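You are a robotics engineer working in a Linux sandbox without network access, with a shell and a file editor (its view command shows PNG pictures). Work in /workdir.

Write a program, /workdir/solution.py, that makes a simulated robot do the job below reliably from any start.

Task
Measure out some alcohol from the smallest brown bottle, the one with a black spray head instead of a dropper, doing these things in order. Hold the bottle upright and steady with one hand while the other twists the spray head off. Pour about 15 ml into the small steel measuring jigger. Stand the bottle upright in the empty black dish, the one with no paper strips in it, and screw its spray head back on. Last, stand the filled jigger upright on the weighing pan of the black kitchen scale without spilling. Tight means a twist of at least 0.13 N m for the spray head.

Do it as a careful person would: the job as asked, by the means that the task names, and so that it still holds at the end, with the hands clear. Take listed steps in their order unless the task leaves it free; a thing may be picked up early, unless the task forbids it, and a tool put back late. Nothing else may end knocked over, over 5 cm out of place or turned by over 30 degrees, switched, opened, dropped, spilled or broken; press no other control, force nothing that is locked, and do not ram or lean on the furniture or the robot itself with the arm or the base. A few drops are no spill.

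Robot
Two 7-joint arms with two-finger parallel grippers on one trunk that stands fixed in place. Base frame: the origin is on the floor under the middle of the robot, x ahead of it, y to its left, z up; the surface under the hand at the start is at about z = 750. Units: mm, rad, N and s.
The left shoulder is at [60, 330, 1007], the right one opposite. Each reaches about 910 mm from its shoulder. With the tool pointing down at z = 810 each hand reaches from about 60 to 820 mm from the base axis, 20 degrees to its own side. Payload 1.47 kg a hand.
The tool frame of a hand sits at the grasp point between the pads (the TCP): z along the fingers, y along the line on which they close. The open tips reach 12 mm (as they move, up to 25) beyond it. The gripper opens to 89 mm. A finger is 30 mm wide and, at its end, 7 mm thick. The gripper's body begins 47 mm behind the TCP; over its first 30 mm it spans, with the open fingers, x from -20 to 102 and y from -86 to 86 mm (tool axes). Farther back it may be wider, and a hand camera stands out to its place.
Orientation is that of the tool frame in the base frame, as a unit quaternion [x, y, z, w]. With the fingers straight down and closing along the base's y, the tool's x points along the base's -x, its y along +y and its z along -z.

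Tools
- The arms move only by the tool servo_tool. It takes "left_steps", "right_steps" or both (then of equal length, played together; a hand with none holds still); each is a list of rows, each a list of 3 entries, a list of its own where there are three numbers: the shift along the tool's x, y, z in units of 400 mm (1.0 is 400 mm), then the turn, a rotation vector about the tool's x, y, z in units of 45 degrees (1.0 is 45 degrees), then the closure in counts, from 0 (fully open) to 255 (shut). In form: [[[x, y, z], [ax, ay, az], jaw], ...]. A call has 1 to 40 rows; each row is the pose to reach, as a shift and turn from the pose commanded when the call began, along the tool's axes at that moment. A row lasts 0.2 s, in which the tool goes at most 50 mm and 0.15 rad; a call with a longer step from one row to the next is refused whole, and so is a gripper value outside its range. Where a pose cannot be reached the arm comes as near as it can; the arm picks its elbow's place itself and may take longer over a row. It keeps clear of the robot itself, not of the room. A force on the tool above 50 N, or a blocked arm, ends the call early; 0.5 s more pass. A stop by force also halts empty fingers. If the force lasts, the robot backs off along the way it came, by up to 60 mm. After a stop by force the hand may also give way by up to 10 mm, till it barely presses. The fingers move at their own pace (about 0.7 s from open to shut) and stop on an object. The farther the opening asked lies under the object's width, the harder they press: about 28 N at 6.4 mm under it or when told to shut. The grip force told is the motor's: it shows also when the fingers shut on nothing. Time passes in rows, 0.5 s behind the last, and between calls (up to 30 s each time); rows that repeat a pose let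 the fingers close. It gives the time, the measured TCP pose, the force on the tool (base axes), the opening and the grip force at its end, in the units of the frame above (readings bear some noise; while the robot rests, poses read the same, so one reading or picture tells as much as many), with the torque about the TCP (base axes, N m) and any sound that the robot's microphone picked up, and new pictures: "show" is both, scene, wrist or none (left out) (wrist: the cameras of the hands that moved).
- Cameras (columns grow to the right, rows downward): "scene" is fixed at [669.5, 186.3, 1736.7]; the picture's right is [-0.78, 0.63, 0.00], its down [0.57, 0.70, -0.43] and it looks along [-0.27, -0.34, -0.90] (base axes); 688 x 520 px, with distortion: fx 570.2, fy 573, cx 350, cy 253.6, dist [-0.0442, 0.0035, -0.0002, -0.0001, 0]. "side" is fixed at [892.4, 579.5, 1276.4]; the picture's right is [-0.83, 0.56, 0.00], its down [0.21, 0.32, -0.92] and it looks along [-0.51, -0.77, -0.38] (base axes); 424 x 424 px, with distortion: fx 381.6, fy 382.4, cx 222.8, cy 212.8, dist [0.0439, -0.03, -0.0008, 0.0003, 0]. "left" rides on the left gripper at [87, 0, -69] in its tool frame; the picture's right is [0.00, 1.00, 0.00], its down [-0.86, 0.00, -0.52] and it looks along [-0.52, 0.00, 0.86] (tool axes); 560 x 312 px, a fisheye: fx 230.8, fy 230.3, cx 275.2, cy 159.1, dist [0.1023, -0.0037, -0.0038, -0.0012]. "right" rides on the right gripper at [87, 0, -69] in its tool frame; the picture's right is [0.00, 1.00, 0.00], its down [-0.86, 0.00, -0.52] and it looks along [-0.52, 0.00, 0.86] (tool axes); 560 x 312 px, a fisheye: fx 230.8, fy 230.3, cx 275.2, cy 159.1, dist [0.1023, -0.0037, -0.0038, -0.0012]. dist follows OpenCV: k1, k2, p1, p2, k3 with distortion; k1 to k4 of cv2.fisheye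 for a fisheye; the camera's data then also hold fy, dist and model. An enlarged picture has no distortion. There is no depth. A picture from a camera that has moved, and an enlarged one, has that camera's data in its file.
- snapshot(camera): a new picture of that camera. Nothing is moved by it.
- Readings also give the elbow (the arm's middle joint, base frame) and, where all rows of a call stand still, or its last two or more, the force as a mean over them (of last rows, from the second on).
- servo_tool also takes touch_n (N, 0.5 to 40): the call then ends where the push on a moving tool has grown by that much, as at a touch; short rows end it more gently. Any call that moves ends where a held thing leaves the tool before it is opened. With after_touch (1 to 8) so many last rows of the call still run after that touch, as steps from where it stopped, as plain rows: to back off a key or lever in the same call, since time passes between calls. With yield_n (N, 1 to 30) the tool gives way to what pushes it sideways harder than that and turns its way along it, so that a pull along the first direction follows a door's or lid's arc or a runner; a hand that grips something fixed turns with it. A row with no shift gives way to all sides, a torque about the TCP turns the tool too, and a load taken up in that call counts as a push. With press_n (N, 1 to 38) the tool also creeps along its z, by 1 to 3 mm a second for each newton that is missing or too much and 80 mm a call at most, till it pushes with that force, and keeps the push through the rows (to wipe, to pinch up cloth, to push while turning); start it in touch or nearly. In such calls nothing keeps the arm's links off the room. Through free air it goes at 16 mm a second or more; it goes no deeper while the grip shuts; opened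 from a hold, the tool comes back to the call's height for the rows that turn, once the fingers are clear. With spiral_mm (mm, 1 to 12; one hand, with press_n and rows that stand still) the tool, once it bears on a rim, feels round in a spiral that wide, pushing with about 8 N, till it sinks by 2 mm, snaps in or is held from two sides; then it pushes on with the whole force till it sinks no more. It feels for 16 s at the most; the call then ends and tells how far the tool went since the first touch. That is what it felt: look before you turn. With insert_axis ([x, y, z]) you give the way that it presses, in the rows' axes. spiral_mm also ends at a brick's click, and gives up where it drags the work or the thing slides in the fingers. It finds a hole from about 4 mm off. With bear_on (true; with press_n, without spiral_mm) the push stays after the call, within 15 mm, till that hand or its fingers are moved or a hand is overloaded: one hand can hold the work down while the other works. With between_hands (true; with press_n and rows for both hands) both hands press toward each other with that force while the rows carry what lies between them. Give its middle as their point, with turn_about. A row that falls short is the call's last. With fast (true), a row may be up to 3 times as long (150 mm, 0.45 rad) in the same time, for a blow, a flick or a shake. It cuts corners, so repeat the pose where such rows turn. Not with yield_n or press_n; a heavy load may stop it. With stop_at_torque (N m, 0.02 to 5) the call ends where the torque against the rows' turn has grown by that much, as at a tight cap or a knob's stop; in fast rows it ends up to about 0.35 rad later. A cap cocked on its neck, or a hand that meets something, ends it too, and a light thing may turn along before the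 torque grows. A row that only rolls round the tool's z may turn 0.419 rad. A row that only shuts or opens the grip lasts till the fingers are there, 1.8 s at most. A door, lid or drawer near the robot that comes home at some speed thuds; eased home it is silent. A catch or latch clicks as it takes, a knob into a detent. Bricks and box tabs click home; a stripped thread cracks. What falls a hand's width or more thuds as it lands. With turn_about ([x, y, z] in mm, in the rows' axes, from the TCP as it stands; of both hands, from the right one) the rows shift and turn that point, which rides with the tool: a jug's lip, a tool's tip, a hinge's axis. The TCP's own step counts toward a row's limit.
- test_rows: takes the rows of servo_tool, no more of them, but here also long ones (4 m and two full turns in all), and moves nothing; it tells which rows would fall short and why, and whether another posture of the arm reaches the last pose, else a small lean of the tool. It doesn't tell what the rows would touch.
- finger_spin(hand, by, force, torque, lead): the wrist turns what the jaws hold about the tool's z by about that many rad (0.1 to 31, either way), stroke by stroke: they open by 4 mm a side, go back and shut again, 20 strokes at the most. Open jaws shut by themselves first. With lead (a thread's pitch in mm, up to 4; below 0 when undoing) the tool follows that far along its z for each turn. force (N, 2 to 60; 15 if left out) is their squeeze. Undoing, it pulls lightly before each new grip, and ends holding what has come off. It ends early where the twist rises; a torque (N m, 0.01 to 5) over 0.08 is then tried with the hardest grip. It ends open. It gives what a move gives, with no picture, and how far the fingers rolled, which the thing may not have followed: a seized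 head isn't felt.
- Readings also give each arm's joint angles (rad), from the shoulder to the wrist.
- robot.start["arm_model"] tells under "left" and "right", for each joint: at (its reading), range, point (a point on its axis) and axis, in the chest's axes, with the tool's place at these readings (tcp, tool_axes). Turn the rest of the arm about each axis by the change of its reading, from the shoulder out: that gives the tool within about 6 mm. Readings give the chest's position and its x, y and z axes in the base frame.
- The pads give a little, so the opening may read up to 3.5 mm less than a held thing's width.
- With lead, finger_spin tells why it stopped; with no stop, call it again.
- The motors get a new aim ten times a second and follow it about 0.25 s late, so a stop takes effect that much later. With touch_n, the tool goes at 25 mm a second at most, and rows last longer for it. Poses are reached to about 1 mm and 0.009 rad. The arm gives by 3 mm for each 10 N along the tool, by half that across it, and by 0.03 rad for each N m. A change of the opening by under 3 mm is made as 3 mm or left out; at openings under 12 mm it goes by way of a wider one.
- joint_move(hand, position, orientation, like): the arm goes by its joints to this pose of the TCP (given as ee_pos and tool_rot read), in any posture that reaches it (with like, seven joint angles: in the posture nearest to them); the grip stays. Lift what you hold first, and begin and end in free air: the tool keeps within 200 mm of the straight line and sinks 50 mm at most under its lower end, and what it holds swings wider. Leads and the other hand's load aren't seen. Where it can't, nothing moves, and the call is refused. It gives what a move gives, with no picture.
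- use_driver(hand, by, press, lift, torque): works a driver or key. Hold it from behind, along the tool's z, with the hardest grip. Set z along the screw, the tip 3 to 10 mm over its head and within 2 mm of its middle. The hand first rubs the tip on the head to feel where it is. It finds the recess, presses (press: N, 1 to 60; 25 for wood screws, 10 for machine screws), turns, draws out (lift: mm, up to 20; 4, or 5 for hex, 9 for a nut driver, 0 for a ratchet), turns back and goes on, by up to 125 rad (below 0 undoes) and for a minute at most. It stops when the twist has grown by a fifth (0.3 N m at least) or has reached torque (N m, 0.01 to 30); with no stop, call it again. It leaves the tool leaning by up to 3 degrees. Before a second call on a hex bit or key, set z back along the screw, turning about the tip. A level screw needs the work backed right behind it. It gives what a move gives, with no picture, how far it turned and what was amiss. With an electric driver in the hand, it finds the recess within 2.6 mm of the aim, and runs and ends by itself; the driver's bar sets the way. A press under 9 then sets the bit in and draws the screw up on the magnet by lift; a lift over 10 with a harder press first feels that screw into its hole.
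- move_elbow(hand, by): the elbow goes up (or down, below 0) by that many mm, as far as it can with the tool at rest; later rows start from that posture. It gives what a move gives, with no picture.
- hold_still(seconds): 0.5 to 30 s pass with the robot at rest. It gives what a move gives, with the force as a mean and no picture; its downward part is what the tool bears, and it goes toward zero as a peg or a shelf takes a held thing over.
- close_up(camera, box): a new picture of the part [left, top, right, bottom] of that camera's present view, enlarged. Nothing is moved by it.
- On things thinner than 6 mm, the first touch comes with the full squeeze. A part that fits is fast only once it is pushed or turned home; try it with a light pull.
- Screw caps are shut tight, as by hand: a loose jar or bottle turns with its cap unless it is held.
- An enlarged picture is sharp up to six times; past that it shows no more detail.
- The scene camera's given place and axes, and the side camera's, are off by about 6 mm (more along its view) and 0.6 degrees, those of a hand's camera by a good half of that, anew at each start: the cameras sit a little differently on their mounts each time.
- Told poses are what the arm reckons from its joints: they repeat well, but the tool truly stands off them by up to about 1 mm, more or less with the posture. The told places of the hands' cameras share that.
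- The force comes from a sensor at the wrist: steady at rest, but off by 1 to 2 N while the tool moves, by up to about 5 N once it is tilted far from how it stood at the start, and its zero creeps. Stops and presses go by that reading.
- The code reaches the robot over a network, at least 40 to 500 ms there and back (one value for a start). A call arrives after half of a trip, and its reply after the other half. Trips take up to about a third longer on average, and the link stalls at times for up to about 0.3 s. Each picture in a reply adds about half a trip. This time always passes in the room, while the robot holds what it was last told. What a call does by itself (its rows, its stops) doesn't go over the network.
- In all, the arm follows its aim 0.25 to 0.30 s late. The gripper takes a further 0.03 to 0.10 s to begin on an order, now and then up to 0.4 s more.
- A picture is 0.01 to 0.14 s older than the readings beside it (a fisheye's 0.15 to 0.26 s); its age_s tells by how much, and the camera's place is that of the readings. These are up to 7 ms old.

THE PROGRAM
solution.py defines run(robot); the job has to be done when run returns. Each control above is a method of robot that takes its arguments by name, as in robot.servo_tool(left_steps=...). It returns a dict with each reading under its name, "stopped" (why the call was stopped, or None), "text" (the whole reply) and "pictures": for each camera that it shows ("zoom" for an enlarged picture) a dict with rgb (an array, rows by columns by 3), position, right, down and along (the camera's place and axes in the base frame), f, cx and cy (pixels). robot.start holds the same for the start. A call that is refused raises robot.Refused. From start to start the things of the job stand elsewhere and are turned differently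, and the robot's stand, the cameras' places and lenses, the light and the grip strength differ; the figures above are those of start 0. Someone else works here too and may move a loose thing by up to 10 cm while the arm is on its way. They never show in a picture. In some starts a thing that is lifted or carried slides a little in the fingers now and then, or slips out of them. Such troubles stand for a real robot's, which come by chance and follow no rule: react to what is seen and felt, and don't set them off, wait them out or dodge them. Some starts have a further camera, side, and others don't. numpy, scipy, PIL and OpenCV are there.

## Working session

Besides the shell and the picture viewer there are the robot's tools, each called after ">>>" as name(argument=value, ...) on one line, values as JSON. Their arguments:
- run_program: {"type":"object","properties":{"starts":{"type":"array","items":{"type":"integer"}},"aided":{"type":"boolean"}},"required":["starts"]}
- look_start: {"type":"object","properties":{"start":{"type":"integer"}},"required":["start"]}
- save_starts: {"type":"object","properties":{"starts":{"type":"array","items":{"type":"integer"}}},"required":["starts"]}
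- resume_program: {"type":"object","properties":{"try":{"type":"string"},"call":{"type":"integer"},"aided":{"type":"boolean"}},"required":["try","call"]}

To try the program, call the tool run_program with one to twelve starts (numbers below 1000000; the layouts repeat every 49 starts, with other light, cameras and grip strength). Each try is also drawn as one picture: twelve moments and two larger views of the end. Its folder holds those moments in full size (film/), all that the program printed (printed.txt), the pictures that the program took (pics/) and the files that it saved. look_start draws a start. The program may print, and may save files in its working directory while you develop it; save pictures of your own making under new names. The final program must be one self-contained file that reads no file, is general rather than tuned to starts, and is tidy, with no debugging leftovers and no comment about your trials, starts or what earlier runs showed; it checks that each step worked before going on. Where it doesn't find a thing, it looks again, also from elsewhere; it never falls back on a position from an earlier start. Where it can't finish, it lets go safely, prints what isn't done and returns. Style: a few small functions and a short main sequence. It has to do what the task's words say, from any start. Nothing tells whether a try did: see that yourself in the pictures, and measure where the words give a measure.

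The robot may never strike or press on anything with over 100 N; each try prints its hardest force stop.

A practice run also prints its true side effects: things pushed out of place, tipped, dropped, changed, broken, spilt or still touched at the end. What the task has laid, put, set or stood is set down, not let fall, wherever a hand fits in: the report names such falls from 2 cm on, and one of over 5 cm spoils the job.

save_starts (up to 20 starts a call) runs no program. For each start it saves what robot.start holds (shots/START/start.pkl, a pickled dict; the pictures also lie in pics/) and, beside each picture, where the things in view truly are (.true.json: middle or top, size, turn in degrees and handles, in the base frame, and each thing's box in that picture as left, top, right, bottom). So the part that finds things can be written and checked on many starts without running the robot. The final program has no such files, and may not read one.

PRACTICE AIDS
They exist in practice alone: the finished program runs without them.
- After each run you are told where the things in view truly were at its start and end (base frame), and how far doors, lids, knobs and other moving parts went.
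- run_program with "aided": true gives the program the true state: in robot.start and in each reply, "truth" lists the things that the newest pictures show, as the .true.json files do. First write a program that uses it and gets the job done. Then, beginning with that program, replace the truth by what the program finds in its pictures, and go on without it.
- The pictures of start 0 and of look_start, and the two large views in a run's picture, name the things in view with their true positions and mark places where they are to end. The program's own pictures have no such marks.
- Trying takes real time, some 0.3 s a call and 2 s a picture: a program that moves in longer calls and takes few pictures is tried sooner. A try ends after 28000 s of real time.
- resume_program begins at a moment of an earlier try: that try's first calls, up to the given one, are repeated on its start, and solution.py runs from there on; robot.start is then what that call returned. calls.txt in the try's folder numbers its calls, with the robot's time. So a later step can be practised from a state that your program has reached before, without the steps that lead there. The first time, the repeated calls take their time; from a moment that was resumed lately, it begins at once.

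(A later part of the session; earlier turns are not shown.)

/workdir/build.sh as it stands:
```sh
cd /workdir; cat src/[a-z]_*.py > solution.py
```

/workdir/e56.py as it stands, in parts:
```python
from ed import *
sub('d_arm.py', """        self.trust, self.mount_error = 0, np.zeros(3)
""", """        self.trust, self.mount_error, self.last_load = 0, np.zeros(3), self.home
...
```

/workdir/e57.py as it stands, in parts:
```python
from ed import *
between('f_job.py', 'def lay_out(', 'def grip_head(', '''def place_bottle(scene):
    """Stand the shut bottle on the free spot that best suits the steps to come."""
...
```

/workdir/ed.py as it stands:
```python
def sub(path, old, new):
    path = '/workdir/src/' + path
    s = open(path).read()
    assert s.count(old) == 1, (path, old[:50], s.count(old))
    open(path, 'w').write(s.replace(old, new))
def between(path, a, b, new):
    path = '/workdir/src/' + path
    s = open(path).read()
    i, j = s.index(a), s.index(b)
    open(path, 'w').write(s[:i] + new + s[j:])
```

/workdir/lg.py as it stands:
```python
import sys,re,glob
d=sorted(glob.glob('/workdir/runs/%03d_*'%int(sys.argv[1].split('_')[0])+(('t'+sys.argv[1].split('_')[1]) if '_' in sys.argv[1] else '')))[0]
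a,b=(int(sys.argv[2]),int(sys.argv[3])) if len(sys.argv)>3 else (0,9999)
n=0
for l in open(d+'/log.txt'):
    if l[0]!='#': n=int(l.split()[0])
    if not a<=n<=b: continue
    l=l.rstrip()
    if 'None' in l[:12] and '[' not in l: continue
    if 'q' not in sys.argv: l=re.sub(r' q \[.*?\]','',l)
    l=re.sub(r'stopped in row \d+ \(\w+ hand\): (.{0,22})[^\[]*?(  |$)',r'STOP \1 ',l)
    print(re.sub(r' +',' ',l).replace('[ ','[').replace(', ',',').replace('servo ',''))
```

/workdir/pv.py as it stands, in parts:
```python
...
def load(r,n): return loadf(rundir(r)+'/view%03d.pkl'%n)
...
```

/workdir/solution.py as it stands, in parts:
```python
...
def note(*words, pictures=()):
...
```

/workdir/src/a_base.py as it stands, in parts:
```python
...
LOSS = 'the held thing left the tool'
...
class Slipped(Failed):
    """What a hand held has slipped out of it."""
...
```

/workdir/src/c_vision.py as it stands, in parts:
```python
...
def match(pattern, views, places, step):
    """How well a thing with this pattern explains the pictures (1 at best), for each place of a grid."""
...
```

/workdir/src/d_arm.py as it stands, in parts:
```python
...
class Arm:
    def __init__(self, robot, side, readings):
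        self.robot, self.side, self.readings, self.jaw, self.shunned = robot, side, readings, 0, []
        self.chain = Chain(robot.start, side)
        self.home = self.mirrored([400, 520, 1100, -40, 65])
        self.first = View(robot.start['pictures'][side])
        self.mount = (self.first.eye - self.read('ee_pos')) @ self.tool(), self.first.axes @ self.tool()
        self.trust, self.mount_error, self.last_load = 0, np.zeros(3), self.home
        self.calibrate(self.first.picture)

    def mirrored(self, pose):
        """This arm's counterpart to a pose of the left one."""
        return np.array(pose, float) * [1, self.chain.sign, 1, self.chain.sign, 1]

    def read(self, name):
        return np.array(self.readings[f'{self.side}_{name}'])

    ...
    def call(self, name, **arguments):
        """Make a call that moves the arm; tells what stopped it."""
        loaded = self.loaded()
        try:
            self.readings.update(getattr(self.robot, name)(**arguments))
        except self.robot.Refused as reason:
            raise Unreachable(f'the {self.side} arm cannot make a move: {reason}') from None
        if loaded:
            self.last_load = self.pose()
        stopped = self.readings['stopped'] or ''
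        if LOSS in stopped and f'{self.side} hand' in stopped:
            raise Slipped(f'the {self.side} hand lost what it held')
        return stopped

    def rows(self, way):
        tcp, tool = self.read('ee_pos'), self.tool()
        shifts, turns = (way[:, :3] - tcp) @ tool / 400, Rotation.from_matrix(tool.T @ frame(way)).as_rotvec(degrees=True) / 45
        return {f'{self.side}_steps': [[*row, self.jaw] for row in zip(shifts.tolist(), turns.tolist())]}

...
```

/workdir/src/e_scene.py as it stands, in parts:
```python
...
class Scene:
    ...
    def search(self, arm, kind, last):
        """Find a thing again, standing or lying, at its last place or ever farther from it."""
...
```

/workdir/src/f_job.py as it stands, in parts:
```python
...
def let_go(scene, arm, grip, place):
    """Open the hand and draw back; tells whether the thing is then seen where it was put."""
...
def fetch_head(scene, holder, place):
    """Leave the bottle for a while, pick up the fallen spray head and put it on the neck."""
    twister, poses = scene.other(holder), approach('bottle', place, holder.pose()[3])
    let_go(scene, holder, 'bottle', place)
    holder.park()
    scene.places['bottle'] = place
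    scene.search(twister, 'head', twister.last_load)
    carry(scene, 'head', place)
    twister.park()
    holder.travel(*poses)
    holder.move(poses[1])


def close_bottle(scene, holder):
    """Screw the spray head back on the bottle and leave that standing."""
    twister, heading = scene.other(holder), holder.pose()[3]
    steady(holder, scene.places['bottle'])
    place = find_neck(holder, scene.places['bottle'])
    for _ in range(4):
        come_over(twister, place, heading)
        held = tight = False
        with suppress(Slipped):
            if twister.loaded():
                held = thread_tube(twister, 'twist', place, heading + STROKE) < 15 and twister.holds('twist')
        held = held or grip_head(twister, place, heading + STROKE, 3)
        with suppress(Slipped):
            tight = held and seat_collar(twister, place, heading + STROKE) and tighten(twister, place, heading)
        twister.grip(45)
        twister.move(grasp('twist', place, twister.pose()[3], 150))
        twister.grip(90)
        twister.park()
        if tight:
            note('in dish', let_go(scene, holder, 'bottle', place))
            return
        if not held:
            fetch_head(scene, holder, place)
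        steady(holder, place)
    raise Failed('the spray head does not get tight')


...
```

>>> run_program(starts=[70,84,86,98,99,100,101,102,103,104,105,106], aided=true)

```text
start 70: the program ran to its end; ended at 369 s after 207 calls; force stops 0; side effects: none; picture: runs/063_start70/film.png
truly, at the start (base frame, mm): spray bottle middle [725.0, -44.0, 790.0], turned -50.0 degrees; jigger middle [929.0, 229.0, 793.0], turned -17.0 degrees; empty dish middle [275.0, 37.0, 765.0], turned 59.0 degrees; kitchen scale pan top [388.0, 230.0, 768.0], turned -90.0 degrees; kitchen scale tare button middle [284.0, 175.0, 769.0], slid to -0.0 (shut 0.0, open 2.0); kitchen scale middle [370.0, 230.0, 759.0], turned -90.0 degrees; spray button middle [725.0, -44.0, 854.0], slid to -0.0 (shut 0.0, open 4.0); spray head middle [725.0, -44.0, 801.0], turned -50.0 degrees
truly, at the end (base frame, mm): spray bottle middle [274.0, 36.0, 795.0], turned -147.0 degrees; jigger middle [384.0, 230.0, 811.0], turned -8.0 degrees; empty dish middle [275.0, 37.0, 765.0], turned 59.0 degrees; kitchen scale pan top [388.0, 230.0, 768.0], turned -90.0 degrees; used glove middle [591.0, 498.0, 764.0]; scent menu middle [620.0, 497.0, 751.0], turned -88.0 degrees; paper straw middle [611.0, 379.0, 756.0], turned 177.0 degrees; metal sheet middle [633.0, 424.0, 750.0], turned -89.0 degrees; metal sheet middle [629.0, -388.0, 751.0], turned -93.0 degrees; kitchen scale middle [370.0, 230.0, 759.0], turned -90.0 degrees; instruction card middle [635.0, 363.0, 752.0], turned -90.0 degrees; scent menu middle [640.0, 370.0, 751.0], turned -91.0 degrees
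truly, parts that move: kitchen scale tare button slides from 0 (shut) to 2 (open) mm: -0 at the start, -0 to -0 on the way, -0 at the end; spray button slides from 0 (shut) to 4 (open) mm: -0 at the start, -0 to -0 on the way, -0 at the end

start 84: the program ran to its end; ended at 466 s after 266 calls; force stops 0; side effects: none; picture: runs/063_start84/film.png
truly, at the start (base frame, mm): spray bottle middle [725.0, -194.0, 790.0], turned -50.0 degrees; jigger middle [787.0, -105.0, 793.0], turned 126.0 degrees; empty dish middle [339.0, -313.0, 765.0], turned 103.0 degrees; kitchen scale pan top [388.0, 80.0, 768.0], turned -90.0 degrees; kitchen scale middle [370.0, 80.0, 759.0], turned -90.0 degrees; kitchen scale tare button middle [284.0, 25.0, 769.0], slid to -0.0 (shut 0.0, open 2.0); record card middle [598.0, 64.0, 751.0], turned -88.0 degrees; spray button middle [725.0, -194.0, 854.0], slid to -0.0 (shut 0.0, open 4.0); candle jar middle [689.0, -451.0, 798.0], turned -20.0 degrees; paper straw middle [611.0, 229.0, 756.0], turned 177.0 degrees; spray head middle [725.0, -194.0, 801.0], turned -50.0 degrees; instruction card middle [635.0, 213.0, 752.0], turned -90.0 degrees; scent menu middle [640.0, 220.0, 751.0], turned -91.0 degrees
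truly, at the end (base frame, mm): spray bottle middle [335.0, -314.0, 795.0], turned -16.0 degrees; jigger middle [384.0, 79.0, 811.0], turned 162.0 degrees; empty dish middle [339.0, -313.0, 765.0], turned 103.0 degrees; kitchen scale pan top [388.0, 80.0, 768.0], turned -90.0 degrees; spray button middle [335.0, -314.0, 859.0], slid to -0.0 (shut 0.0, open 4.0); spray head middle [335.0, -314.0, 806.0], turned 22.0 degrees; ink pad middle [560.0, 625.0, 758.0], turned -90.0 degrees; rubber stamp middle [495.0, 735.0, 789.0], turned -90.0 degrees; metal sheet middle [629.0, -538.0, 751.0], turned -93.0 degrees; used glove middle [591.0, 348.0, 764.0]; candle jar middle [689.0, -451.0, 798.0], turned -20.0 degrees; dial middle [520.0, 825.0, 798.0], turned to 0.0 degrees (shut 0.0, open 355.0); scent menu middle [620.0, 347.0, 751.0], turned -88.0 degrees
truly, parts that move: kitchen scale tare button slides from 0 (shut) to 2 (open) mm: -0 at the start, -0 to -0 on the way, -0 at the end; spray button slides from 0 (shut) to 4 (open) mm: -0 at the start, -0 to -0 on the way, -0 at the end; dial turns from 0 (shut) to 355 (open) degrees: 0 at the start, 0 to 0 on the way, 0 at the end

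start 86: the program ran to its end; ended at 479 s after 253 calls; force stops 0; side effects: none; picture: runs/063_start86/film.png
truly, at the start (base frame, mm): spray bottle middle [725.0, -44.0, 790.0], turned -50.0 degrees; jigger middle [928.0, 232.0, 793.0], turned 172.0 degrees; empty dish middle [299.0, 20.0, 765.0], turned -6.0 degrees; kitchen scale pan top [388.0, 230.0, 768.0], turned -90.0 degrees; kitchen scale tare button middle [284.0, 175.0, 769.0], slid to -0.0 (shut 0.0, open 2.0); kitchen scale middle [370.0, 230.0, 759.0], turned -90.0 degrees; record card middle [598.0, 214.0, 751.0], turned -88.0 degrees
truly, at the end (base frame, mm): spray bottle middle [298.0, 23.0, 795.0], turned 77.0 degrees; jigger middle [385.0, 228.0, 811.0], turned -96.0 degrees; empty dish middle [299.0, 20.0, 765.0], turned -6.0 degrees; kitchen scale pan top [388.0, 230.0, 768.0], turned -90.0 degrees; used glove middle [591.0, 498.0, 764.0]; scent menu middle [620.0, 497.0, 751.0], turned -88.0 degrees; paper straw middle [611.0, 379.0, 756.0], turned 177.0 degrees; metal sheet middle [633.0, 424.0, 750.0], turned -89.0 degrees; metal sheet middle [629.0, -388.0, 751.0], turned -93.0 degrees; kitchen scale middle [370.0, 230.0, 759.0], turned -90.0 degrees; instruction card middle [635.0, 363.0, 752.0], turned -90.0 degrees; scent menu middle [640.0, 370.0, 751.0], turned -91.0 degrees
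truly, parts that move: kitchen scale tare button slides from 0 (shut) to 2 (open) mm: -0 at the start, -0 to -0 on the way, -0 at the end; spray button slides from 0 (shut) to 4 (open) mm: -0 at the start, -0 to -0 on the way, -0 at the end

start 98: the program ran to its end; ended at 349 s after 210 calls; force stops 0; side effects: none; picture: runs/063_start98/film.png
truly, at the start (base frame, mm): spray bottle middle [725.0, -194.0, 790.0], turned -50.0 degrees; jigger middle [768.0, -117.0, 793.0], turned 130.0 degrees; empty dish middle [425.0, -166.0, 765.0], turned -12.0 degrees; kitchen scale pan top [388.0, 80.0, 768.0], turned -90.0 degrees; kitchen scale middle [370.0, 80.0, 759.0], turned -90.0 degrees; kitchen scale tare button middle [284.0, 25.0, 769.0], slid to -0.0 (shut 0.0, open 2.0); spray button middle [725.0, -194.0, 854.0], slid to -0.0 (shut 0.0, open 4.0); spray head middle [725.0, -194.0, 801.0], turned -50.0 degrees
truly, at the end (base frame, mm): spray bottle middle [425.0, -164.0, 795.0], turned -57.0 degrees; jigger middle [385.0, 81.0, 811.0], turned -167.0 degrees; empty dish middle [425.0, -166.0, 765.0], turned -12.0 degrees; kitchen scale pan top [388.0, 80.0, 768.0], turned -90.0 degrees; ink pad middle [560.0, 625.0, 758.0], turned -90.0 degrees; rubber stamp middle [495.0, 735.0, 789.0], turned -90.0 degrees; metal sheet middle [629.0, -538.0, 751.0], turned -93.0 degrees; used glove middle [591.0, 348.0, 764.0]; spray button middle [425.0, -164.0, 859.0], slid to -0.0 (shut 0.0, open 4.0); candle jar middle [689.0, -451.0, 798.0], turned -20.0 degrees; dial middle [520.0, 825.0, 798.0], turned to 0.0 degrees (shut 0.0, open 355.0); spray head middle [425.0, -164.0, 806.0], turned 2.0 degrees; scent menu middle [620.0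, 347.0, 751.0], turned -88.0 degrees
truly, parts that move: kitchen scale tare button slides from 0 (shut) to 2 (open) mm: -0 at the start, -0 to -0 on the way, -0 at the end; spray button slides from 0 (shut) to 4 (open) mm: -0 at the start, -0 to -0 on the way, -0 at the end; dial turns from 0 (shut) to 355 (open) degrees: 0 at the start, 0 to 0 on the way, 0 at the end

start 99: the program ran to its end; ended at 447 s after 212 calls; force stops 0; side effects: none; picture: runs/063_start99/film.png
truly, at the start (base frame, mm): spray bottle middle [775.0, -144.0, 790.0], turned -50.0 degrees; jigger middle [773.0, 97.0, 793.0], turned -90.0 degrees; empty dish middle [465.0, -346.0, 765.0], turned -38.0 degrees; kitchen scale pan top [438.0, 130.0, 768.0], turned -90.0 degrees; kitchen scale tare button middle [334.0, 75.0, 769.0], slid to -0.0 (shut 0.0, open 2.0); kitchen scale middle [420.0, 130.0, 759.0], turned -90.0 degrees; spray button middle [775.0, -144.0, 854.0], slid to -0.0 (shut 0.0, open 4.0); record card middle [648.0, 114.0, 751.0], turned -88.0 degrees; spray head middle [775.0, -144.0, 801.0], turned -50.0 degrees
truly, at the end (base frame, mm): spray bottle middle [464.0, -347.0, 795.0], turned -63.0 degrees; jigger middle [435.0, 131.0, 811.0], turned -115.0 degrees; empty dish middle [465.0, -346.0, 765.0], turned -38.0 degrees; kitchen scale pan top [438.0, 130.0, 768.0], turned -90.0 degrees; spray button middle [464.0, -347.0, 859.0], slid to -0.0 (shut 0.0, open 4.0); spray head middle [464.0, -347.0, 806.0], turned 3.0 degrees; ink pad middle [610.0, 675.0, 758.0], turned -90.0 degrees; used glove middle [641.0, 398.0, 764.0]; rubber stamp middle [545.0, 785.0, 789.0], turned -90.0 degrees; metal sheet middle [679.0, -488.0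, 751.0], turned -93.0 degrees
truly, parts that move: kitchen scale tare button slides from 0 (shut) to 2 (open) mm: -0 at the start, -0 to -0 on the way, -0 at the end; spray button slides from 0 (shut) to 4 (open) mm: -0 at the start, -0 to -0 on the way, -0 at the end

start 100: the program ran to its end; ended at 387 s after 212 calls; force stops 0; side effects: none; picture: runs/063_start100/film.png
truly, at the start (base frame, mm): spray bottle middle [725.0, -144.0, 790.0], turned -50.0 degrees; jigger middle [723.0, 97.0, 793.0], turned -90.0 degrees; empty dish middle [260.0, -138.0, 765.0], turned -125.0 degrees; kitchen scale pan top [388.0, 130.0, 768.0], turned -90.0 degrees; kitchen scale middle [370.0, 130.0, 759.0], turned -90.0 degrees; kitchen scale tare button middle [284.0, 75.0, 769.0], slid to -0.0 (shut 0.0, open 2.0); record card middle [598.0, 114.0, 751.0], turned -88.0 degrees
truly, at the end (base frame, mm): spray bottle middle [257.0, -137.0, 795.0], turned -157.0 degrees; jigger middle [387.0, 127.0, 811.0], turned -124.0 degrees; empty dish middle [260.0, -138.0, 765.0], turned -125.0 degrees; kitchen scale pan top [388.0, 130.0, 768.0], turned -90.0 degrees; ink pad middle [560.0, 675.0, 758.0], turned -90.0 degrees; used glove middle [591.0, 398.0, 764.0]; metal sheet middle [629.0, -488.0, 751.0], turned -93.0 degrees; rubber stamp middle [495.0, 785.0, 789.0], turned -90.0 degrees; scent menu middle [620.0, 397.0, 751.0], turned -88.0 degrees; candle jar middle [689.0, -401.0, 798.0], turned -20.0 degrees
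truly, parts that move: kitchen scale tare button slides from 0 (shut) to 2 (open) mm: -0 at the start, -0 to -0 on the way, -0 at the end; spray button slides from 0 (shut) to 4 (open) mm: -0 at the start, -0 to -0 on the way, -0 at the end

start 101: the program ran to its end; ended at 594 s after 261 calls; force stops 0; side effects: none; picture: runs/063_start101/film.png
truly, at the start (base frame, mm): spray bottle middle [775.0, -94.0, 790.0], turned -50.0 degrees; jigger middle [851.0, -11.0, 793.0], turned -1.0 degrees; empty dish middle [390.0, -209.0, 765.0], turned -6.0 degrees; kitchen scale pan top [438.0, 180.0, 768.0], turned -90.0 degrees; kitchen scale tare button middle [334.0, 125.0, 769.0], slid to -0.0 (shut 0.0, open 2.0); kitchen scale middle [420.0, 180.0, 759.0], turned -90.0 degrees; record card middle [648.0, 164.0, 751.0], turned -88.0 degrees
truly, at the end (base frame, mm): spray bottle middle [391.0, -207.0, 795.0], turned 36.0 degrees; jigger middle [500.0, -49.0, 793.0], turned -3.0 degrees; empty dish middle [390.0, -209.0, 765.0], turned -6.0 degrees; kitchen scale pan top [438.0, 180.0, 768.0], turned -90.0 degrees; spray button middle [338.0, 548.0, 761.0], slid to -0.0 (shut 0.0, open 4.0); spray head middle [293.0, 576.0, 761.0], turned -121.0 degrees; used glove middle [641.0, 448.0, 764.0]; ink pad middle [610.0, 725.0, 758.0], turned -90.0 degrees; scent menu middle [670.0, 447.0, 751.0], turned -88.0 degrees
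truly, parts that move: kitchen scale tare button slides from 0 (shut) to 2 (open) mm: -0 at the start, -0 to -0 on the way, -0 at the end; spray button slides from 0 (shut) to 4 (open) mm: -0 at the start, -0 to -0 on the way, -0 at the end
Not done: screwing the spray head on; standing 15 ml on the scale (cannot find the head again).

start 102: the program ran to its end; ended at 422 s after 218 calls; force stops 0; side effects: none; picture: runs/063_start102/film.png
truly, at the start (base frame, mm): spray bottle middle [725.0, -94.0, 790.0], turned -50.0 degrees; jigger middle [721.0, -33.0, 793.0], turned -88.0 degrees; empty dish middle [393.0, -8.0, 765.0], turned -30.0 degrees; kitchen scale pan top [388.0, 180.0, 768.0], turned -90.0 degrees; kitchen scale tare button middle [284.0, 125.0, 769.0], slid to -0.0 (shut 0.0, open 2.0); kitchen scale middle [370.0, 180.0, 759.0], turned -90.0 degrees; record card middle [598.0, 164.0, 751.0], turned -88.0 degrees
truly, at the end (base frame, mm): spray bottle middle [395.0, -9.0, 795.0], turned -16.0 degrees; jigger middle [392.0, 175.0, 811.0], turned 27.0 degrees; empty dish middle [393.0, -8.0, 765.0], turned -30.0 degrees; kitchen scale pan top [388.0, 180.0, 768.0], turned -90.0 degrees; used glove middle [591.0, 448.0, 764.0]; scent menu middle [620.0, 447.0, 751.0], turned -88.0 degrees; ink pad middle [560.0, 725.0, 758.0], turned -90.0 degrees; metal sheet middle [629.0, -438.0, 751.0], turned -93.0 degrees; metal sheet middle [633.0, 374.0, 750.0], turned -89.0 degrees; paper straw middle [611.0, 329.0, 756.0], turned 177.0 degrees
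truly, parts that move: kitchen scale tare button slides from 0 (shut) to 2 (open) mm: -0 at the start, -0 to -0 on the way, -0 at the end; spray button slides from 0 (shut) to 4 (open) mm: -0 at the start, -0 to -0 on the way, -0 at the end

start 103: the program ran to its end; ended at 415 s after 210 calls; force stops 0; side effects: none; picture: runs/063_start103/film.png
truly, at the start (base frame, mm): spray bottle middle [725.0, -194.0, 790.0], turned -50.0 degrees; jigger middle [707.0, 58.0, 793.0], turned -25.0 degrees; empty dish middle [315.0, -119.0, 765.0], turned 42.0 degrees; kitchen scale pan top [388.0, 80.0, 768.0], turned -90.0 degrees; kitchen scale middle [370.0, 80.0, 759.0], turned -90.0 degrees; kitchen scale tare button middle [284.0, 25.0, 769.0], slid to -0.0 (shut 0.0, open 2.0); record card middle [598.0, 64.0, 751.0], turned -88.0 degrees; spray button middle [725.0, -194.0, 854.0], slid to -0.0 (shut 0.0, open 4.0)
truly, at the end (base frame, mm): spray bottle middle [316.0, -121.0, 795.0], turned -24.0 degrees; jigger middle [383.0, 77.0, 811.0], turned 48.0 degrees; empty dish middle [315.0, -119.0, 765.0], turned 42.0 degrees; kitchen scale pan top [388.0, 80.0, 768.0], turned -90.0 degrees; ink pad middle [560.0, 625.0, 758.0], turned -90.0 degrees; rubber stamp middle [495.0, 735.0, 789.0], turned -90.0 degrees; metal sheet middle [629.0, -538.0, 751.0], turned -93.0 degrees; used glove middle [591.0, 348.0, 764.0]; candle jar middle [689.0, -451.0, 798.0], turned -20.0 degrees; dial middle [520.0, 825.0, 798.0], turned to 0.0 degrees (shut 0.0, open 355.0); scent menu middle [620.0, 347.0, 751.0], turned -88.0 degrees
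truly, parts that move: kitchen scale tare button slides from 0 (shut) to 2 (open) mm: -0 at the start, -0 to -0 on the way, -0 at the end; spray button slides from 0 (shut) to 4 (open) mm: -0 at the start, -0 to -0 on the way, -0 at the end; dial turns from 0 (shut) to 355 (open) degrees: 0 at the start, 0 to 0 on the way, 0 at the end

start 104: the program ran to its end; ended at 363 s after 210 calls; force stops 0; side effects: none; picture: runs/063_start104/film.png
truly, at the start (base frame, mm): spray bottle middle [775.0, -144.0, 790.0], turned -50.0 degrees; jigger middle [801.0, -62.0, 793.0], turned 117.0 degrees; empty dish middle [396.0, -191.0, 765.0], turned 6.0 degrees; kitchen scale pan top [438.0, 130.0, 768.0], turned -90.0 degrees; kitchen scale tare button middle [334.0, 75.0, 769.0], slid to -0.0 (shut 0.0, open 2.0); kitchen scale middle [420.0, 130.0, 759.0], turned -90.0 degrees
truly, at the end (base frame, mm): spray bottle middle [395.0, -194.0, 795.0], turned -109.0 degrees; jigger middle [435.0, 127.0, 811.0], turned 127.0 degrees; empty dish middle [396.0, -191.0, 765.0], turned 6.0 degrees; kitchen scale pan top [438.0, 130.0, 768.0], turned -90.0 degrees; spray button middle [395.0, -194.0, 859.0], slid to -0.0 (shut 0.0, open 4.0); spray head middle [395.0, -194.0, 806.0], turned -49.0 degrees; ink pad middle [610.0, 675.0, 758.0], turned -90.0 degrees; used glove middle [641.0, 398.0, 764.0]; rubber stamp middle [545.0, 785.0, 789.0], turned -90.0 degrees; metal sheet middle [679.0, -488.0, 751.0], turned -93.0 degrees
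truly, parts that move: kitchen scale tare button slides from 0 (shut) to 2 (open) mm: -0 at the start, -0 to -0 on the way, -0 at the end; spray button slides from 0 (shut) to 4 (open) mm: -0 at the start, -0 to -0 on the way, -0 at the end

start 105: the program ran to its end; ended at 417 s after 214 calls; force stops 0; side effects: none; picture: runs/063_start105/film.png
truly, at the start (base frame, mm): spray bottle middle [725.0, -94.0, 790.0], turned -50.0 degrees; jigger middle [746.0, -11.0, 793.0], turned 56.0 degrees; empty dish middle [406.0, -218.0, 765.0], turned -76.0 degrees; kitchen scale pan top [388.0, 180.0, 768.0], turned -90.0 degrees; kitchen scale tare button middle [284.0, 125.0, 769.0], slid to -0.0 (shut 0.0, open 2.0); kitchen scale middle [370.0, 180.0, 759.0], turned -90.0 degrees
truly, at the end (base frame, mm): spray bottle middle [406.0, -217.0, 795.0], turned 27.0 degrees; jigger middle [386.0, 182.0, 811.0], turned 75.0 degrees; empty dish middle [406.0, -218.0, 765.0], turned -76.0 degrees; kitchen scale pan top [388.0, 180.0, 768.0], turned -90.0 degrees; spray button middle [406.0, -217.0, 859.0], slid to -0.0 (shut 0.0, open 4.0); used glove middle [591.0, 448.0, 764.0]; spray head middle [406.0, -217.0, 806.0], turned 88.0 degrees; scent menu middle [620.0, 447.0, 751.0], turned -88.0 degrees; ink pad middle [560.0, 725.0, 758.0], turned -90.0 degrees; metal sheet middle [629.0, -438.0, 751.0], turned -93.0 degrees; metal sheet middle [633.0, 374.0, 750.0], turned -89.0 degrees; paper straw middle [611.0, 329.0, 756.0], turned 177.0 degrees
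truly, parts that move: kitchen scale tare button slides from 0 (shut) to 2 (open) mm: -0 at the start, -0 to -0 on the way, -0 at the end; spray button slides from 0 (shut) to 4 (open) mm: -0 at the start, -0 to -0 on the way, -0 at the end

start 106: the program ran to its end; ended at 375 s after 214 calls; force stops 0; side effects: none; picture: runs/063_start106/film.png
truly, at the start (base frame, mm): spray bottle middle [725.0, -144.0, 790.0], turned -50.0 degrees; jigger middle [780.0, -57.0, 793.0], turned 102.0 degrees; empty dish middle [331.0, -86.0, 765.0], turned -23.0 degrees; kitchen scale pan top [388.0, 130.0, 768.0], turned -90.0 degrees; kitchen scale middle [370.0, 130.0, 759.0], turned -90.0 degrees; kitchen scale tare button middle [284.0, 75.0, 769.0], slid to -0.0 (shut 0.0, open 2.0); record card middle [598.0, 114.0, 751.0], turned -88.0 degrees; paper straw middle [611.0, 279.0, 756.0], turned 177.0 degrees; spray button middle [725.0, -144.0, 854.0], slid to -0.0 (shut 0.0, open 4.0); instruction card middle [635.0, 263.0, 752.0], turned -90.0 degrees; scent menu middle [640.0, 270.0, 751.0], turned -91.0 degrees
truly, at the end (base frame, mm): spray bottle middle [330.0, -85.0, 795.0], turned -56.0 degrees; jigger middle [387.0, 130.0, 811.0], turned 154.0 degrees; empty dish middle [331.0, -86.0, 765.0], turned -23.0 degrees; kitchen scale pan top [388.0, 130.0, 768.0], turned -90.0 degrees; ink pad middle [560.0, 675.0, 758.0], turned -90.0 degrees; used glove middle [591.0, 398.0, 764.0]; metal sheet middle [629.0, -488.0, 751.0], turned -93.0 degrees; rubber stamp middle [495.0, 785.0, 789.0], turned -90.0 degrees; scent menu middle [620.0, 397.0, 751.0], turned -88.0 degrees; candle jar middle [689.0, -401.0, 798.0], turned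 -20.0 degrees
truly, parts that move: kitchen scale tare button slides from 0 (shut) to 2 (open) mm: -0 at the start, -0 to -0 on the way, -0 at the end; spray button slides from 0 (shut) to 4 (open) mm: -0 at the start, -0 to -0 on the way, -0 at the end
```

```bash
cd /workdir; python ev.py 63; grep "fall short" runs/063_*/log.txt | cut -c1-180; grep -h "# in dish" runs/0[56]*/log.txt | cut -c1-15 | sort | uniq -c
```

```text
70 | slid(0.86,0.0) final 14.92 | pour 79 [9.3, 11.3, 13.4, 14.5] turned 362.71
84 | 42:LOSS 49:search bottle 49:search fallen bottle 59:LOSS 66:search bottle 66:search fallen bottle slid(0.85,-1.0) final 14.92 | pour 79 [8.7, 11.0, 12.7, 14.2] turned 361.55
86 | 27:LOSS 34:search jigger 34:search fallen jigger slid(0.86,-1.3) final 15.67 | pour 79 [10.3, 12.0, 13.4, 14.5] turned 361.53
98 | slid(0.91,-0.7) final 16.06 | pour 79 [10.7, 11.0, 13.1, 14.9] turned 361.88
99 | slid(0.90,-0.3) final 16.44 | pour 79 [11.0, 11.7, 14.5, 15.7] turned 361.86
100 | slid(0.86,-0.3) final 15.67 | pour 79 [10.3, 11.7, 14.2, 14.9] turned 362.98
101 | 92:LOSS 92:heard slid(0.92,-0.3) 173:search fallen head 179:search fallen head 185:search fallen head 190:search fallen head 198:search fallen head 202:search fallen head 207:search fallen head 211:search fallen head 218:search fallen head 223:search fallen head 228:search fallen head 233:search fallen head 242:search fallen head FAILED cannot find the head again | pour 79 [11.0, 11.7, 14.2, 15.3] turned 
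102 | slid(0.73,-1.1) final 14.92 | pour 79 [10.7, 11.3, 13.4, 14.5] turned 425.76
103 | slid(0.73,1.0) final 13.44 | pour 78 [9.3, 10.3, 13.1, 13.8] turned 362.09
104 | slid(0.89,1.3) final 15.67 | pour 79 [9.7, 12.0, 13.4, 15.3] turned 361.97
105 | slid(0.92,-1.7) final 16.06 | pour 79 [12.4, 13.4, 14.5, 14.9] turned 362.71
106 | slid(0.90,-0.7) final 16.06 | pour 79 [12.4, 13.4, 13.8, 14.9] turned 361.85
     49 # in dish True 
```

```bash
cd /workdir; python lg.py 63_101 89 93 | cut -c1-200; python lg.py 63_101 166 215 | cut -c1-190 | grep -v "test_\|snaps\|close" | head -50
```

```text
89 190.8 l [620.5 -1. 846.5 118.8 90.1] F [0.1 -0.3 -0.1] Tz 0.0 w 22.1 head[620,-1,765,0,73]
90 193.7 l [620.8 -1. 858.9 118.7 90.1] F [-0.1 0. -0.3] Tz 0.0 w 22.1 head[621,-1,777,0,73]
91 198.3 l [619.8 -1.2 993.3 83.8 90.1] F [0. 0.1 -0.3] Tz 0.0 w 22.1 head[620,-1,912,0,38]
92 203.0 l joint [430.7 502.4 1106.3 -30.3 66.7] F [-1.9 1.8 -0.3] Tz -0.01 w 0.0 stopped (left hand): the held thing left the tool; the commanded pose heard stopped (left hand) bottle[620,0,751,0,11]
93 204.7 l joint [399.7 520.3 1099.5 -39.9 64.9] F [-0.4 -0.4 -0.5] Tz 0.04 w 0.0 bottle[621,-1,751,0,11]
166 311.9 r [421.9 -297.2 849.9 109.4 14.7] F [-0.2 -0.4 -0.7] Tz -0.05 w 88.8
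# fine bottle 0.27 [391. -203.6 755. 0. ] | true [391,-207,755,0,36] v44
168 314.2 r [412. -268.1 1002.6 109.3 15. ] F [-0.4 -0.1 -0.6] Tz -0.06 w 88.8
169 316.4 r joint [399.8 -519.8 1100.4 40. 64.7] F [0.2 -0.5 -0.4] Tz 0.02 w 88.8
170 319.0 l joint [391.6 -118.2 980.1 -90.3 48.7] F [-0.8 -1.2 -0.2] Tz 0.08 w 88.3
172 321.0 l joint [371.4 -90.8 980.7 -67.4 72.8] F [-0.9 -0.1 0. ] Tz 0.04 w 88.3
# rough fallen head (0.70 [422.8 -238.9 64. ]) (0.69 [362.8 -250.9 -16. ]) (0.53 [242.8 -126.9 84. ]) (0.45 [498.8 -62.9 124. ]) (0.44 [530.8 -38.9 44. ]) | true [293,576,746,90,-121] v45
# fine fallen head 0.27 [240. -130.9 750. 81.6] | true [293,576,746,90,-121] v46
# fine fallen head 0.23 [542.8 -25.3 750. 147.2] | true [293,576,746,90,-121] v47
176 339.2 l joint [418.9 -151.5 979.9 -45.7 45.3] F [-1. -0.3 -0.5] Tz 0.11 w 88.3
178 341.2 l joint [462.8 -15.7 979.7 -57.2 51.9] F [-0.9 -0.4 -0.5] Tz 0.1 w 88.3
# rough fallen head (0.63 [408.8 -250.9 44. ]) (0.61 [376.8 -258.9 4. ]) (0.60 [508.8 -66.9 136. ]) (0.53 [412.8 -162.9 168. ]) (0.52 [708.8 -350.9 64. ]) (0.47 [384.8 -206.9 -112. ]) | true
# fine fallen head 0.32 [400. -261.7 750. 36.4] | true [293,576,746,90,-121] v49
# fine fallen head 0.27 [509.6 -39.7 750. 287.2] | true [293,576,746,90,-121] v50
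182 359.8 l joint [304.8 -274.6 980.4 -60. 45. ] F [-0.9 -0.8 -0.5] Tz 0.14 w 88.3
184 361.8 l joint [318.1 -171.3 979.5 -57.5 53.7] F [-0.7 -0.5 -0.4] Tz 0.09 w 88.3
# rough fallen head (0.76 [418.8 -240.9 -152. ]) (0.42 [238.8 -268.9 84. ]) | true [293,576,746,90,-121] v51
# fine fallen head 0.21 [238. -271.7 750. 81.6] | true [293,576,746,90,-121] v52
187 377.4 l joint [195.1 -179.6 980.2 -64.5 60. ] F [-0.7 -0.6 -0.3] Tz 0.07 w 88.3
189 379.5 l joint [217.6 -89.4 979.9 -63.4 72.4] F [-0.5 -0.1 -0.3] Tz 0.02 w 88.3
# rough fallen head (0.77 [408.8 -250.9 32. ]) (0.55 [236.8 -366.9 -84. ]) (0.52 [236.8 -122.9 84. ]) (0.51 [176.8 -82.9 96. ]) (0.50 [400.8 -162.9 -28. ]) (0.46 [236.8 -170.9 88. ]) | true 
# fine fallen head 0.08 [238.4 -340.9 750. 90.4] | true [293,576,746,90,-121] v54
# fine fallen head 0.19 [232.8 -114.1 750. -81.2] | true [293,576,746,90,-121] v55
# fine fallen head 0.23 [168. -54.1 750. 81.2] | true [293,576,746,90,-121] v56
# fine fallen head 0.18 [234. -140.9 750. -84. ] | true [293,576,746,90,-121] v57
195 399.6 l joint [339.4 -80.7 979.7 -42.3 68.9] F [-0.6 -0.2 -0.2] Tz 0.03 w 88.3
197 401.4 l joint [375.4 29.9 979.5 -49.2 79.2] F [-0.2 0.1 0.2] Tz 0.0 w 88.3
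# rough fallen head (0.76 [434.8 -216.9 -116. ]) (0.62 [346.8 -224.9 -56. ]) (0.57 [386.8 -200.9 -44. ]) (0.45 [242.8 -16.9 84. ]) (0.45 [490.8 -44.9 -52. ]) (0.43 [518.8 111.1 80. ]) | true
199 415.9 l joint [479.4 -279. 980.2 -67.3 48.5] F [-0.7 -0.8 -0.6] Tz 0.09 w 88.3
201 417.8 l joint [468.5 -179.2 980.2 -55.7 55.2] F [-0.8 -0.7 -0.5] Tz 0.09 w 88.3
# rough fallen head (0.61 [392.8 -256.9 176. ]) (0.44 [708.8 -356.9 80. ]) | true [293,576,746,90,-121] v59
# fine fallen head 0.15 [724.4 -326.1 750. 7.6] | true [293,576,746,90,-121] v60
204 434.9 l joint [498.7 -94.4 979.7 -38. 72.7] F [-0.3 0. -0.3] Tz 0.01 w 88.3
206 436.6 l joint [510.9 26.6 980. -25.8 77.1] F [-0.8 0.1 0.1] Tz 0.0 w 88.3
# rough fallen head (0.74 [420.8 -168.9 -60. ]) (0.39 [508.8 -52.9 -132. ]) | true [293,576,746,90,-121] v61
# refused joint_move [239.9 -283. 980. ] [0.4 0.4 0.9 2. -0.2 0.3 -0.2] it found no way there; nothing moved
# refused joint_move [221. -237.5 980. ] [0.3 0.4 1.1 1.9 -0.5 0.9 0.5] it found no way there; nothing moved
208 450.5 l joint [233.1 -106.3 979.8 -73.5 79.5] F [-0.3 0. 0. ] Tz 0.0 w 88.3
210 452.9 l joint [231. 33.8 980.2 -66.5 79.3] F [-0.2 0. -0.4] Tz 0.0 w 88.3
# rough fallen head (0.63 [408.8 -168.9 -36. ]) (0.51 [176.8 35.1 92. ]) (0.51 [180.8 3.1 96. ]) (0.51 [176.8 75.1 -92. ]) (0.51 [236.8 -160.9 84. ]) (0.49 [408.8 -216.9 168. ]) | true [293,
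# fine fallen head 0.26 [170.8 42.3 750. 79.2] | true [293,576,746,90,-121] v63
# fine fallen head 0.24 [170.8 27.9 750. 79.2] | true [293,576,746,90,-121] v64
# fine fallen head 0.25 [170.8 52.3 750. 79.2] | true [293,576,746,90,-121] v65
# fine fallen head 0.19 [235.6 -140.9 750. 82. ] | true [293,576,746,90,-121] v66
# refused joint_move [321.2 -436.3 980. ] [-1.3 -1.2 1.8 1.1 1.4 0.9 -0.4] it found no way there; nothing moved
# refused joint_move [310.8 -222.1 1031.8] [-0.7 -1.2 1.3 1.8 1.1 1.1 -0.6] it found no way there; nothing moved
```

View /workdir/runs/063_start101/film.png

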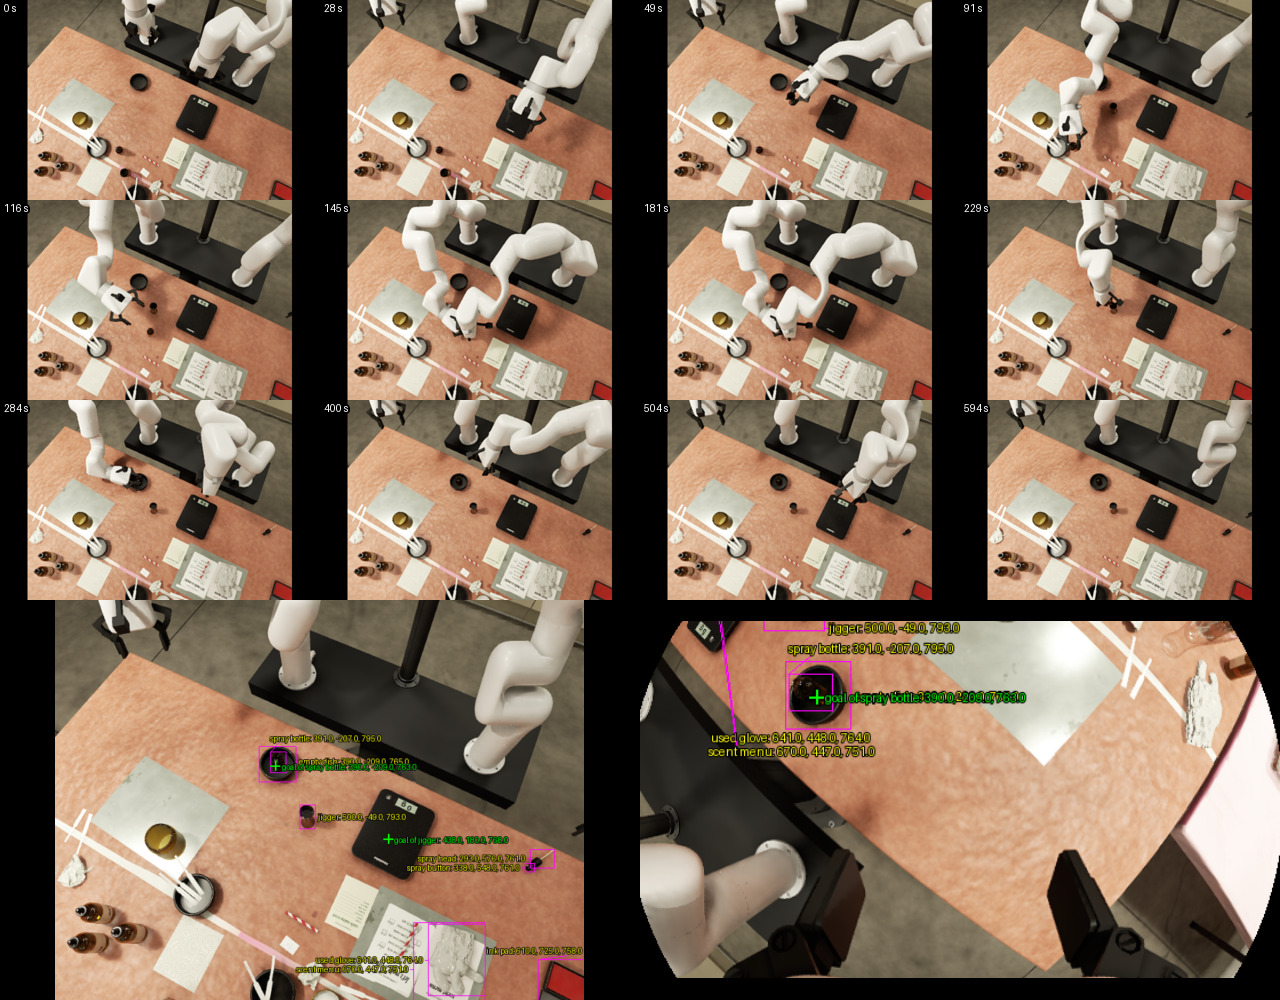

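```bash
cd /workdir && cat > e58.py <<'EOF'
from ed import *
sub('d_arm.py', """        self.trust, self.mount_error, self.last_load = 0, np.zeros(3), self.home
""", """        self.trust, self.mount_error, readings[f'{side}_lost_at'] = 0, np.zeros(3), self.home
""")
sub('d_arm.py', '''        """Make a call that moves the arm; tells what stopped it."""
        loaded = self.loaded()
''', '''        """Make a call that moves the arm; tells what stopped it, and notes where either hand loses its load."""
''')
between('d_arm.py', "        if loaded:\n            self.last_load", "    def rows(", """        stopped = self.readings['stopped'] or ''
        if LOSS in stopped:
            side = 'left' if 'left hand' in stopped else 'right'
            self.readings[f'{side}_lost_at'] = self.readings[f'{side}_ee_pos']
            if side == self.side:
                raise Slipped(f'the {side} hand lost what it held')
        return stopped

""")
sub('f_job.py', "twister.last_load", "twister.read('lost_at')")
EOF
python e58.py; sh build.sh; sed -n '/def call/,/def rows/p' src/d_arm.py; cat > t36.py <<'EOF'
import glob,re,numpy as np
for d in sorted(glob.glob('/workdir/runs/0[3-9]*_*')):
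    try: L=open(d+'/log.txt').read().splitlines()
    except: continue
    if not L or not L[0].startswith('1 ') or float(L[0].split()[1].replace('None','99'))>20: continue
    at=None; w={}
    for l in L:
        if l[0]=='#': continue
        m=re.match(r'(\d+) [\d.]+ ([lr]) (\w+) \[(.*?)\] F.* w ([\d.]+)',l)
        if m and 'held thing left' in l and 18<w.get(m[2],0)<26: at=(m[1],m[3],np.array(m[4].split(),float)[:3].round())
        if m: w[m[2]]=float(m[5])
        h=re.search(r' head\[(.*?)\]',l)
        if at and h:
            p=np.array(h[1].split(','),float)
            if p[2]<785: print(d[-12:],*at,'->',p[:4],'flew %.0f'%np.hypot(*(p[:2]-at[2][:2]))); at=None
    if at: print(d[-12:],*at,'-> ?')
EOF
python t36.py; grep -h "held thing left" runs/0[456]*/log.txt | grep -o "stopped[^:]*: the held" | sort | uniq -c
```

```text
    def call(self, name, **arguments):
        """Make a call that moves the arm; tells what stopped it, and notes where either hand loses its load."""
        try:
            self.readings.update(getattr(self.robot, name)(**arguments))
        except self.robot.Refused as reason:
            raise Unreachable(f'the {self.side} arm cannot make a move: {reason}') from None
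        stopped = self.readings['stopped'] or ''
        if LOSS in stopped:
            side = 'left' if 'left hand' in stopped else 'right'
            self.readings[f'{side}_lost_at'] = self.readings[f'{side}_ee_pos']
            if side == self.side:
                raise Slipped(f'the {side} hand lost what it held')
        return stopped

    def rows(self, way):
s/042_start7 144 servo [ 400. -520. 1085.] -> [ 354. -560.  746.   95.] flew 61
s/042_start8 166 servo [ 405. -534.  824.] -> [ 374. -565.  746.   90.] flew 44
s/042_start8 181 servo [ 401. -537.  918.] -> [ 371. -557.  745.   97.] flew 36
s/042_start8 197 servo [ 390. -446.  931.] -> [ 332. -476.  746.   90.] flew 65
s/042_start8 213 servo [ 354. -285.  950.] -> [ 286. -410.  749.   94.] flew 142
s/042_start8 229 servo [ 317. -284.  940.] -> [ 296. -371.  746.   91.] flew 89
/044_start17 124 joint [ 426. -510. 1145.] -> [ 338. -579.  747.   91.] flew 112
s/044_start7 103 joint [ 407. -516. 1111.] -> [ 316. -573.  747.   95.] flew 107
s/044_start7 186 servo [ 368. -428.  940.] -> [ 277. -567.  747.   95.] flew 166
/045_start27 89 joint [ 451. -484. 1096.] -> [ 309. -580.  747.   95.] flew 171
/045_start27 181 servo [ 331. -564.  892.] -> [ 295. -580.  746.   91.] flew 39
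/045_start27 198 servo [ 340. -331.  954.] -> [ 309. -429.  746.   90.] flew 103
/046_start30 85 joint [ 452. -482. 1098.] -> [ 477. -505.  745.   92.] flew 34
/054_start53 147 joint [ 418. -444. 1094.] -> [ 411. -456.  748.   95.] flew 14
/054_start53 177 servo [ 380. -246.  943.] -> [ 393. -124.  748.   93.] flew 123
/055_start60 140 joint [ 634. -550. 1125.] -> [ 786. -626.  747.   96.] flew 170
/062_start78 153 joint [ 384. -343. 1076.] -> [ 253. -201.  748.   97.] flew 193
063_start101 92 joint [ 431.  502. 1106.] -> [293. 576. 746.  90.] flew 157
      1 stopped (left hand): the held
      8 stopped (right hand): the held
      1 stopped in row 10 (left hand): the held
      1 stopped in row 10 (right hand): the held
      1 stopped in row 13 (right hand): the held
      2 stopped in row 15 (right hand): the held
      1 stopped in row 16 (right hand): the held
      2 stopped in row 18 (right hand): the held
      1 stopped in row 19 (right hand): the held
      1 stopped in row 4 (right hand): the held
      2 stopped in row 6 (right hand): the held
      1 stopped in row 7 (left hand): the held
      2 stopped in row 7 (right hand): the held
      3 stopped in row 8 (right hand): the held
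      1 stopped in row 9 (left hand): the held
```

```bash
cd /workdir && cat > e59.py <<'EOF'
from ed import *
sub('d_arm.py', "self.mirrored([400, 520, 1100, -40, 65])", "self.mirrored([440, 520, 1100, -40, 65])")
sub('f_job.py', """            note('in dish', let_go(scene, holder, 'bottle', place))
""", """            if not let_go(scene, holder, 'bottle', place):
                print('The shut bottle was let go in the dish, but is not seen standing there.')
""")
EOF
python e59.py; cat > final.sh <<'EOF'
cd /workdir; cat src/[a-f]_*.py | grep -v "^ *note(" | python -c "import sys; sys.stdout.write(sys.stdin.read().rstrip()+'\n')" > solution.py
EOF
sh final.sh; wc solution.py; grep -n "note\b" solution.py; awk 'length>120{print FNR": "length": "$0}' solution.py; python -m pyflakes solution.py 2>&1 | head
```

```text
 1126  6868 55185 solution.py
563:        """Look for a thing about a place in an enlarged picture, and note where it is."""
120: 128:         self.trunk = [(-105, 0, 30, 2000), *((*(arm['point'][0] + chest)[:2], 80, 1080) for arm in start['arm_model'].values())]
224: 123:     z, r, slope = np.vstack([np.linspace((z0, r0, (r1 - r0) / (z1 - z0)), (z1, r1, (r1 - r0) / (z1 - z0)), 2 * n + 1)[1::2]
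274: 122:                                        [(0, 19.7, -50, 50, 3), (85, 19.7, 130, 230, 3)]), 19.7, 36) for part in (0.72, 1))
275: 121:     return np.hstack([against(band, SALMON)(view, places, max(gap, 2)), abs(against(edge, 2 * BLUE)(view, places, gap))])
281: 134:     return np.hstack([against(fallen(HEAD, 10.5, 76), (SALMON + BLUE) / 2)(view, places, gap), against(tube, -BLUE)(view, places, 2)])
286: 122: JIGGER = round_outline([(0, 19.7, 32, 12.5, 1), (32, 12.5, 70, 17.6, 1)], [(0, 19.7, -40, 40, 3), (85, 19.3, 0, 330, 12)])
287: 124: HEAD = round_outline([(66, 10.7, 82, 10.7, 3), (94, 6.9, 112, 6.9, 3)], [(66, 10.7, -50, 50, 3), (112.5, 6.7, 140, 220, 2)])
410: 127:         shifts, turns = (way[:, :3] - tcp) @ tool / 400, Rotation.from_matrix(tool.T @ frame(way)).as_rotvec(degrees=True) / 45
489: 123:         """Go to a path's start in a given posture; tells whether it can go on. If not, the next plan shuns the posture."""
604: 126:         colour = np.log([np.dstack([view.sample(plane, self.CELLS) for plane in cv2.split(view.rgb + 10)]) for view in views])
634: 124:                 found += [(*place[:2] + a * ahead + b * aside, 48, TABLE + height) for a in (-72, 0, 72) for b in (-47, 47)]
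690: 122:                           'raise': (place[3] + 360 * (half_turns // 2), 3)}.get(grip.split()[0], (arm.bearing(place), 60))
864: 121:     costs = [plan_grasp(scene, 'bottle', spot, holders(scene, spot), lambda arm: pour_paths(scene, arm))[0] + 0.15 * rank
1112: 121:     undone = ['twisting the spray head off', 'pouring and standing the bottle in the dish', 'screwing the spray head on',
python3.13: No module named pyflakes
```

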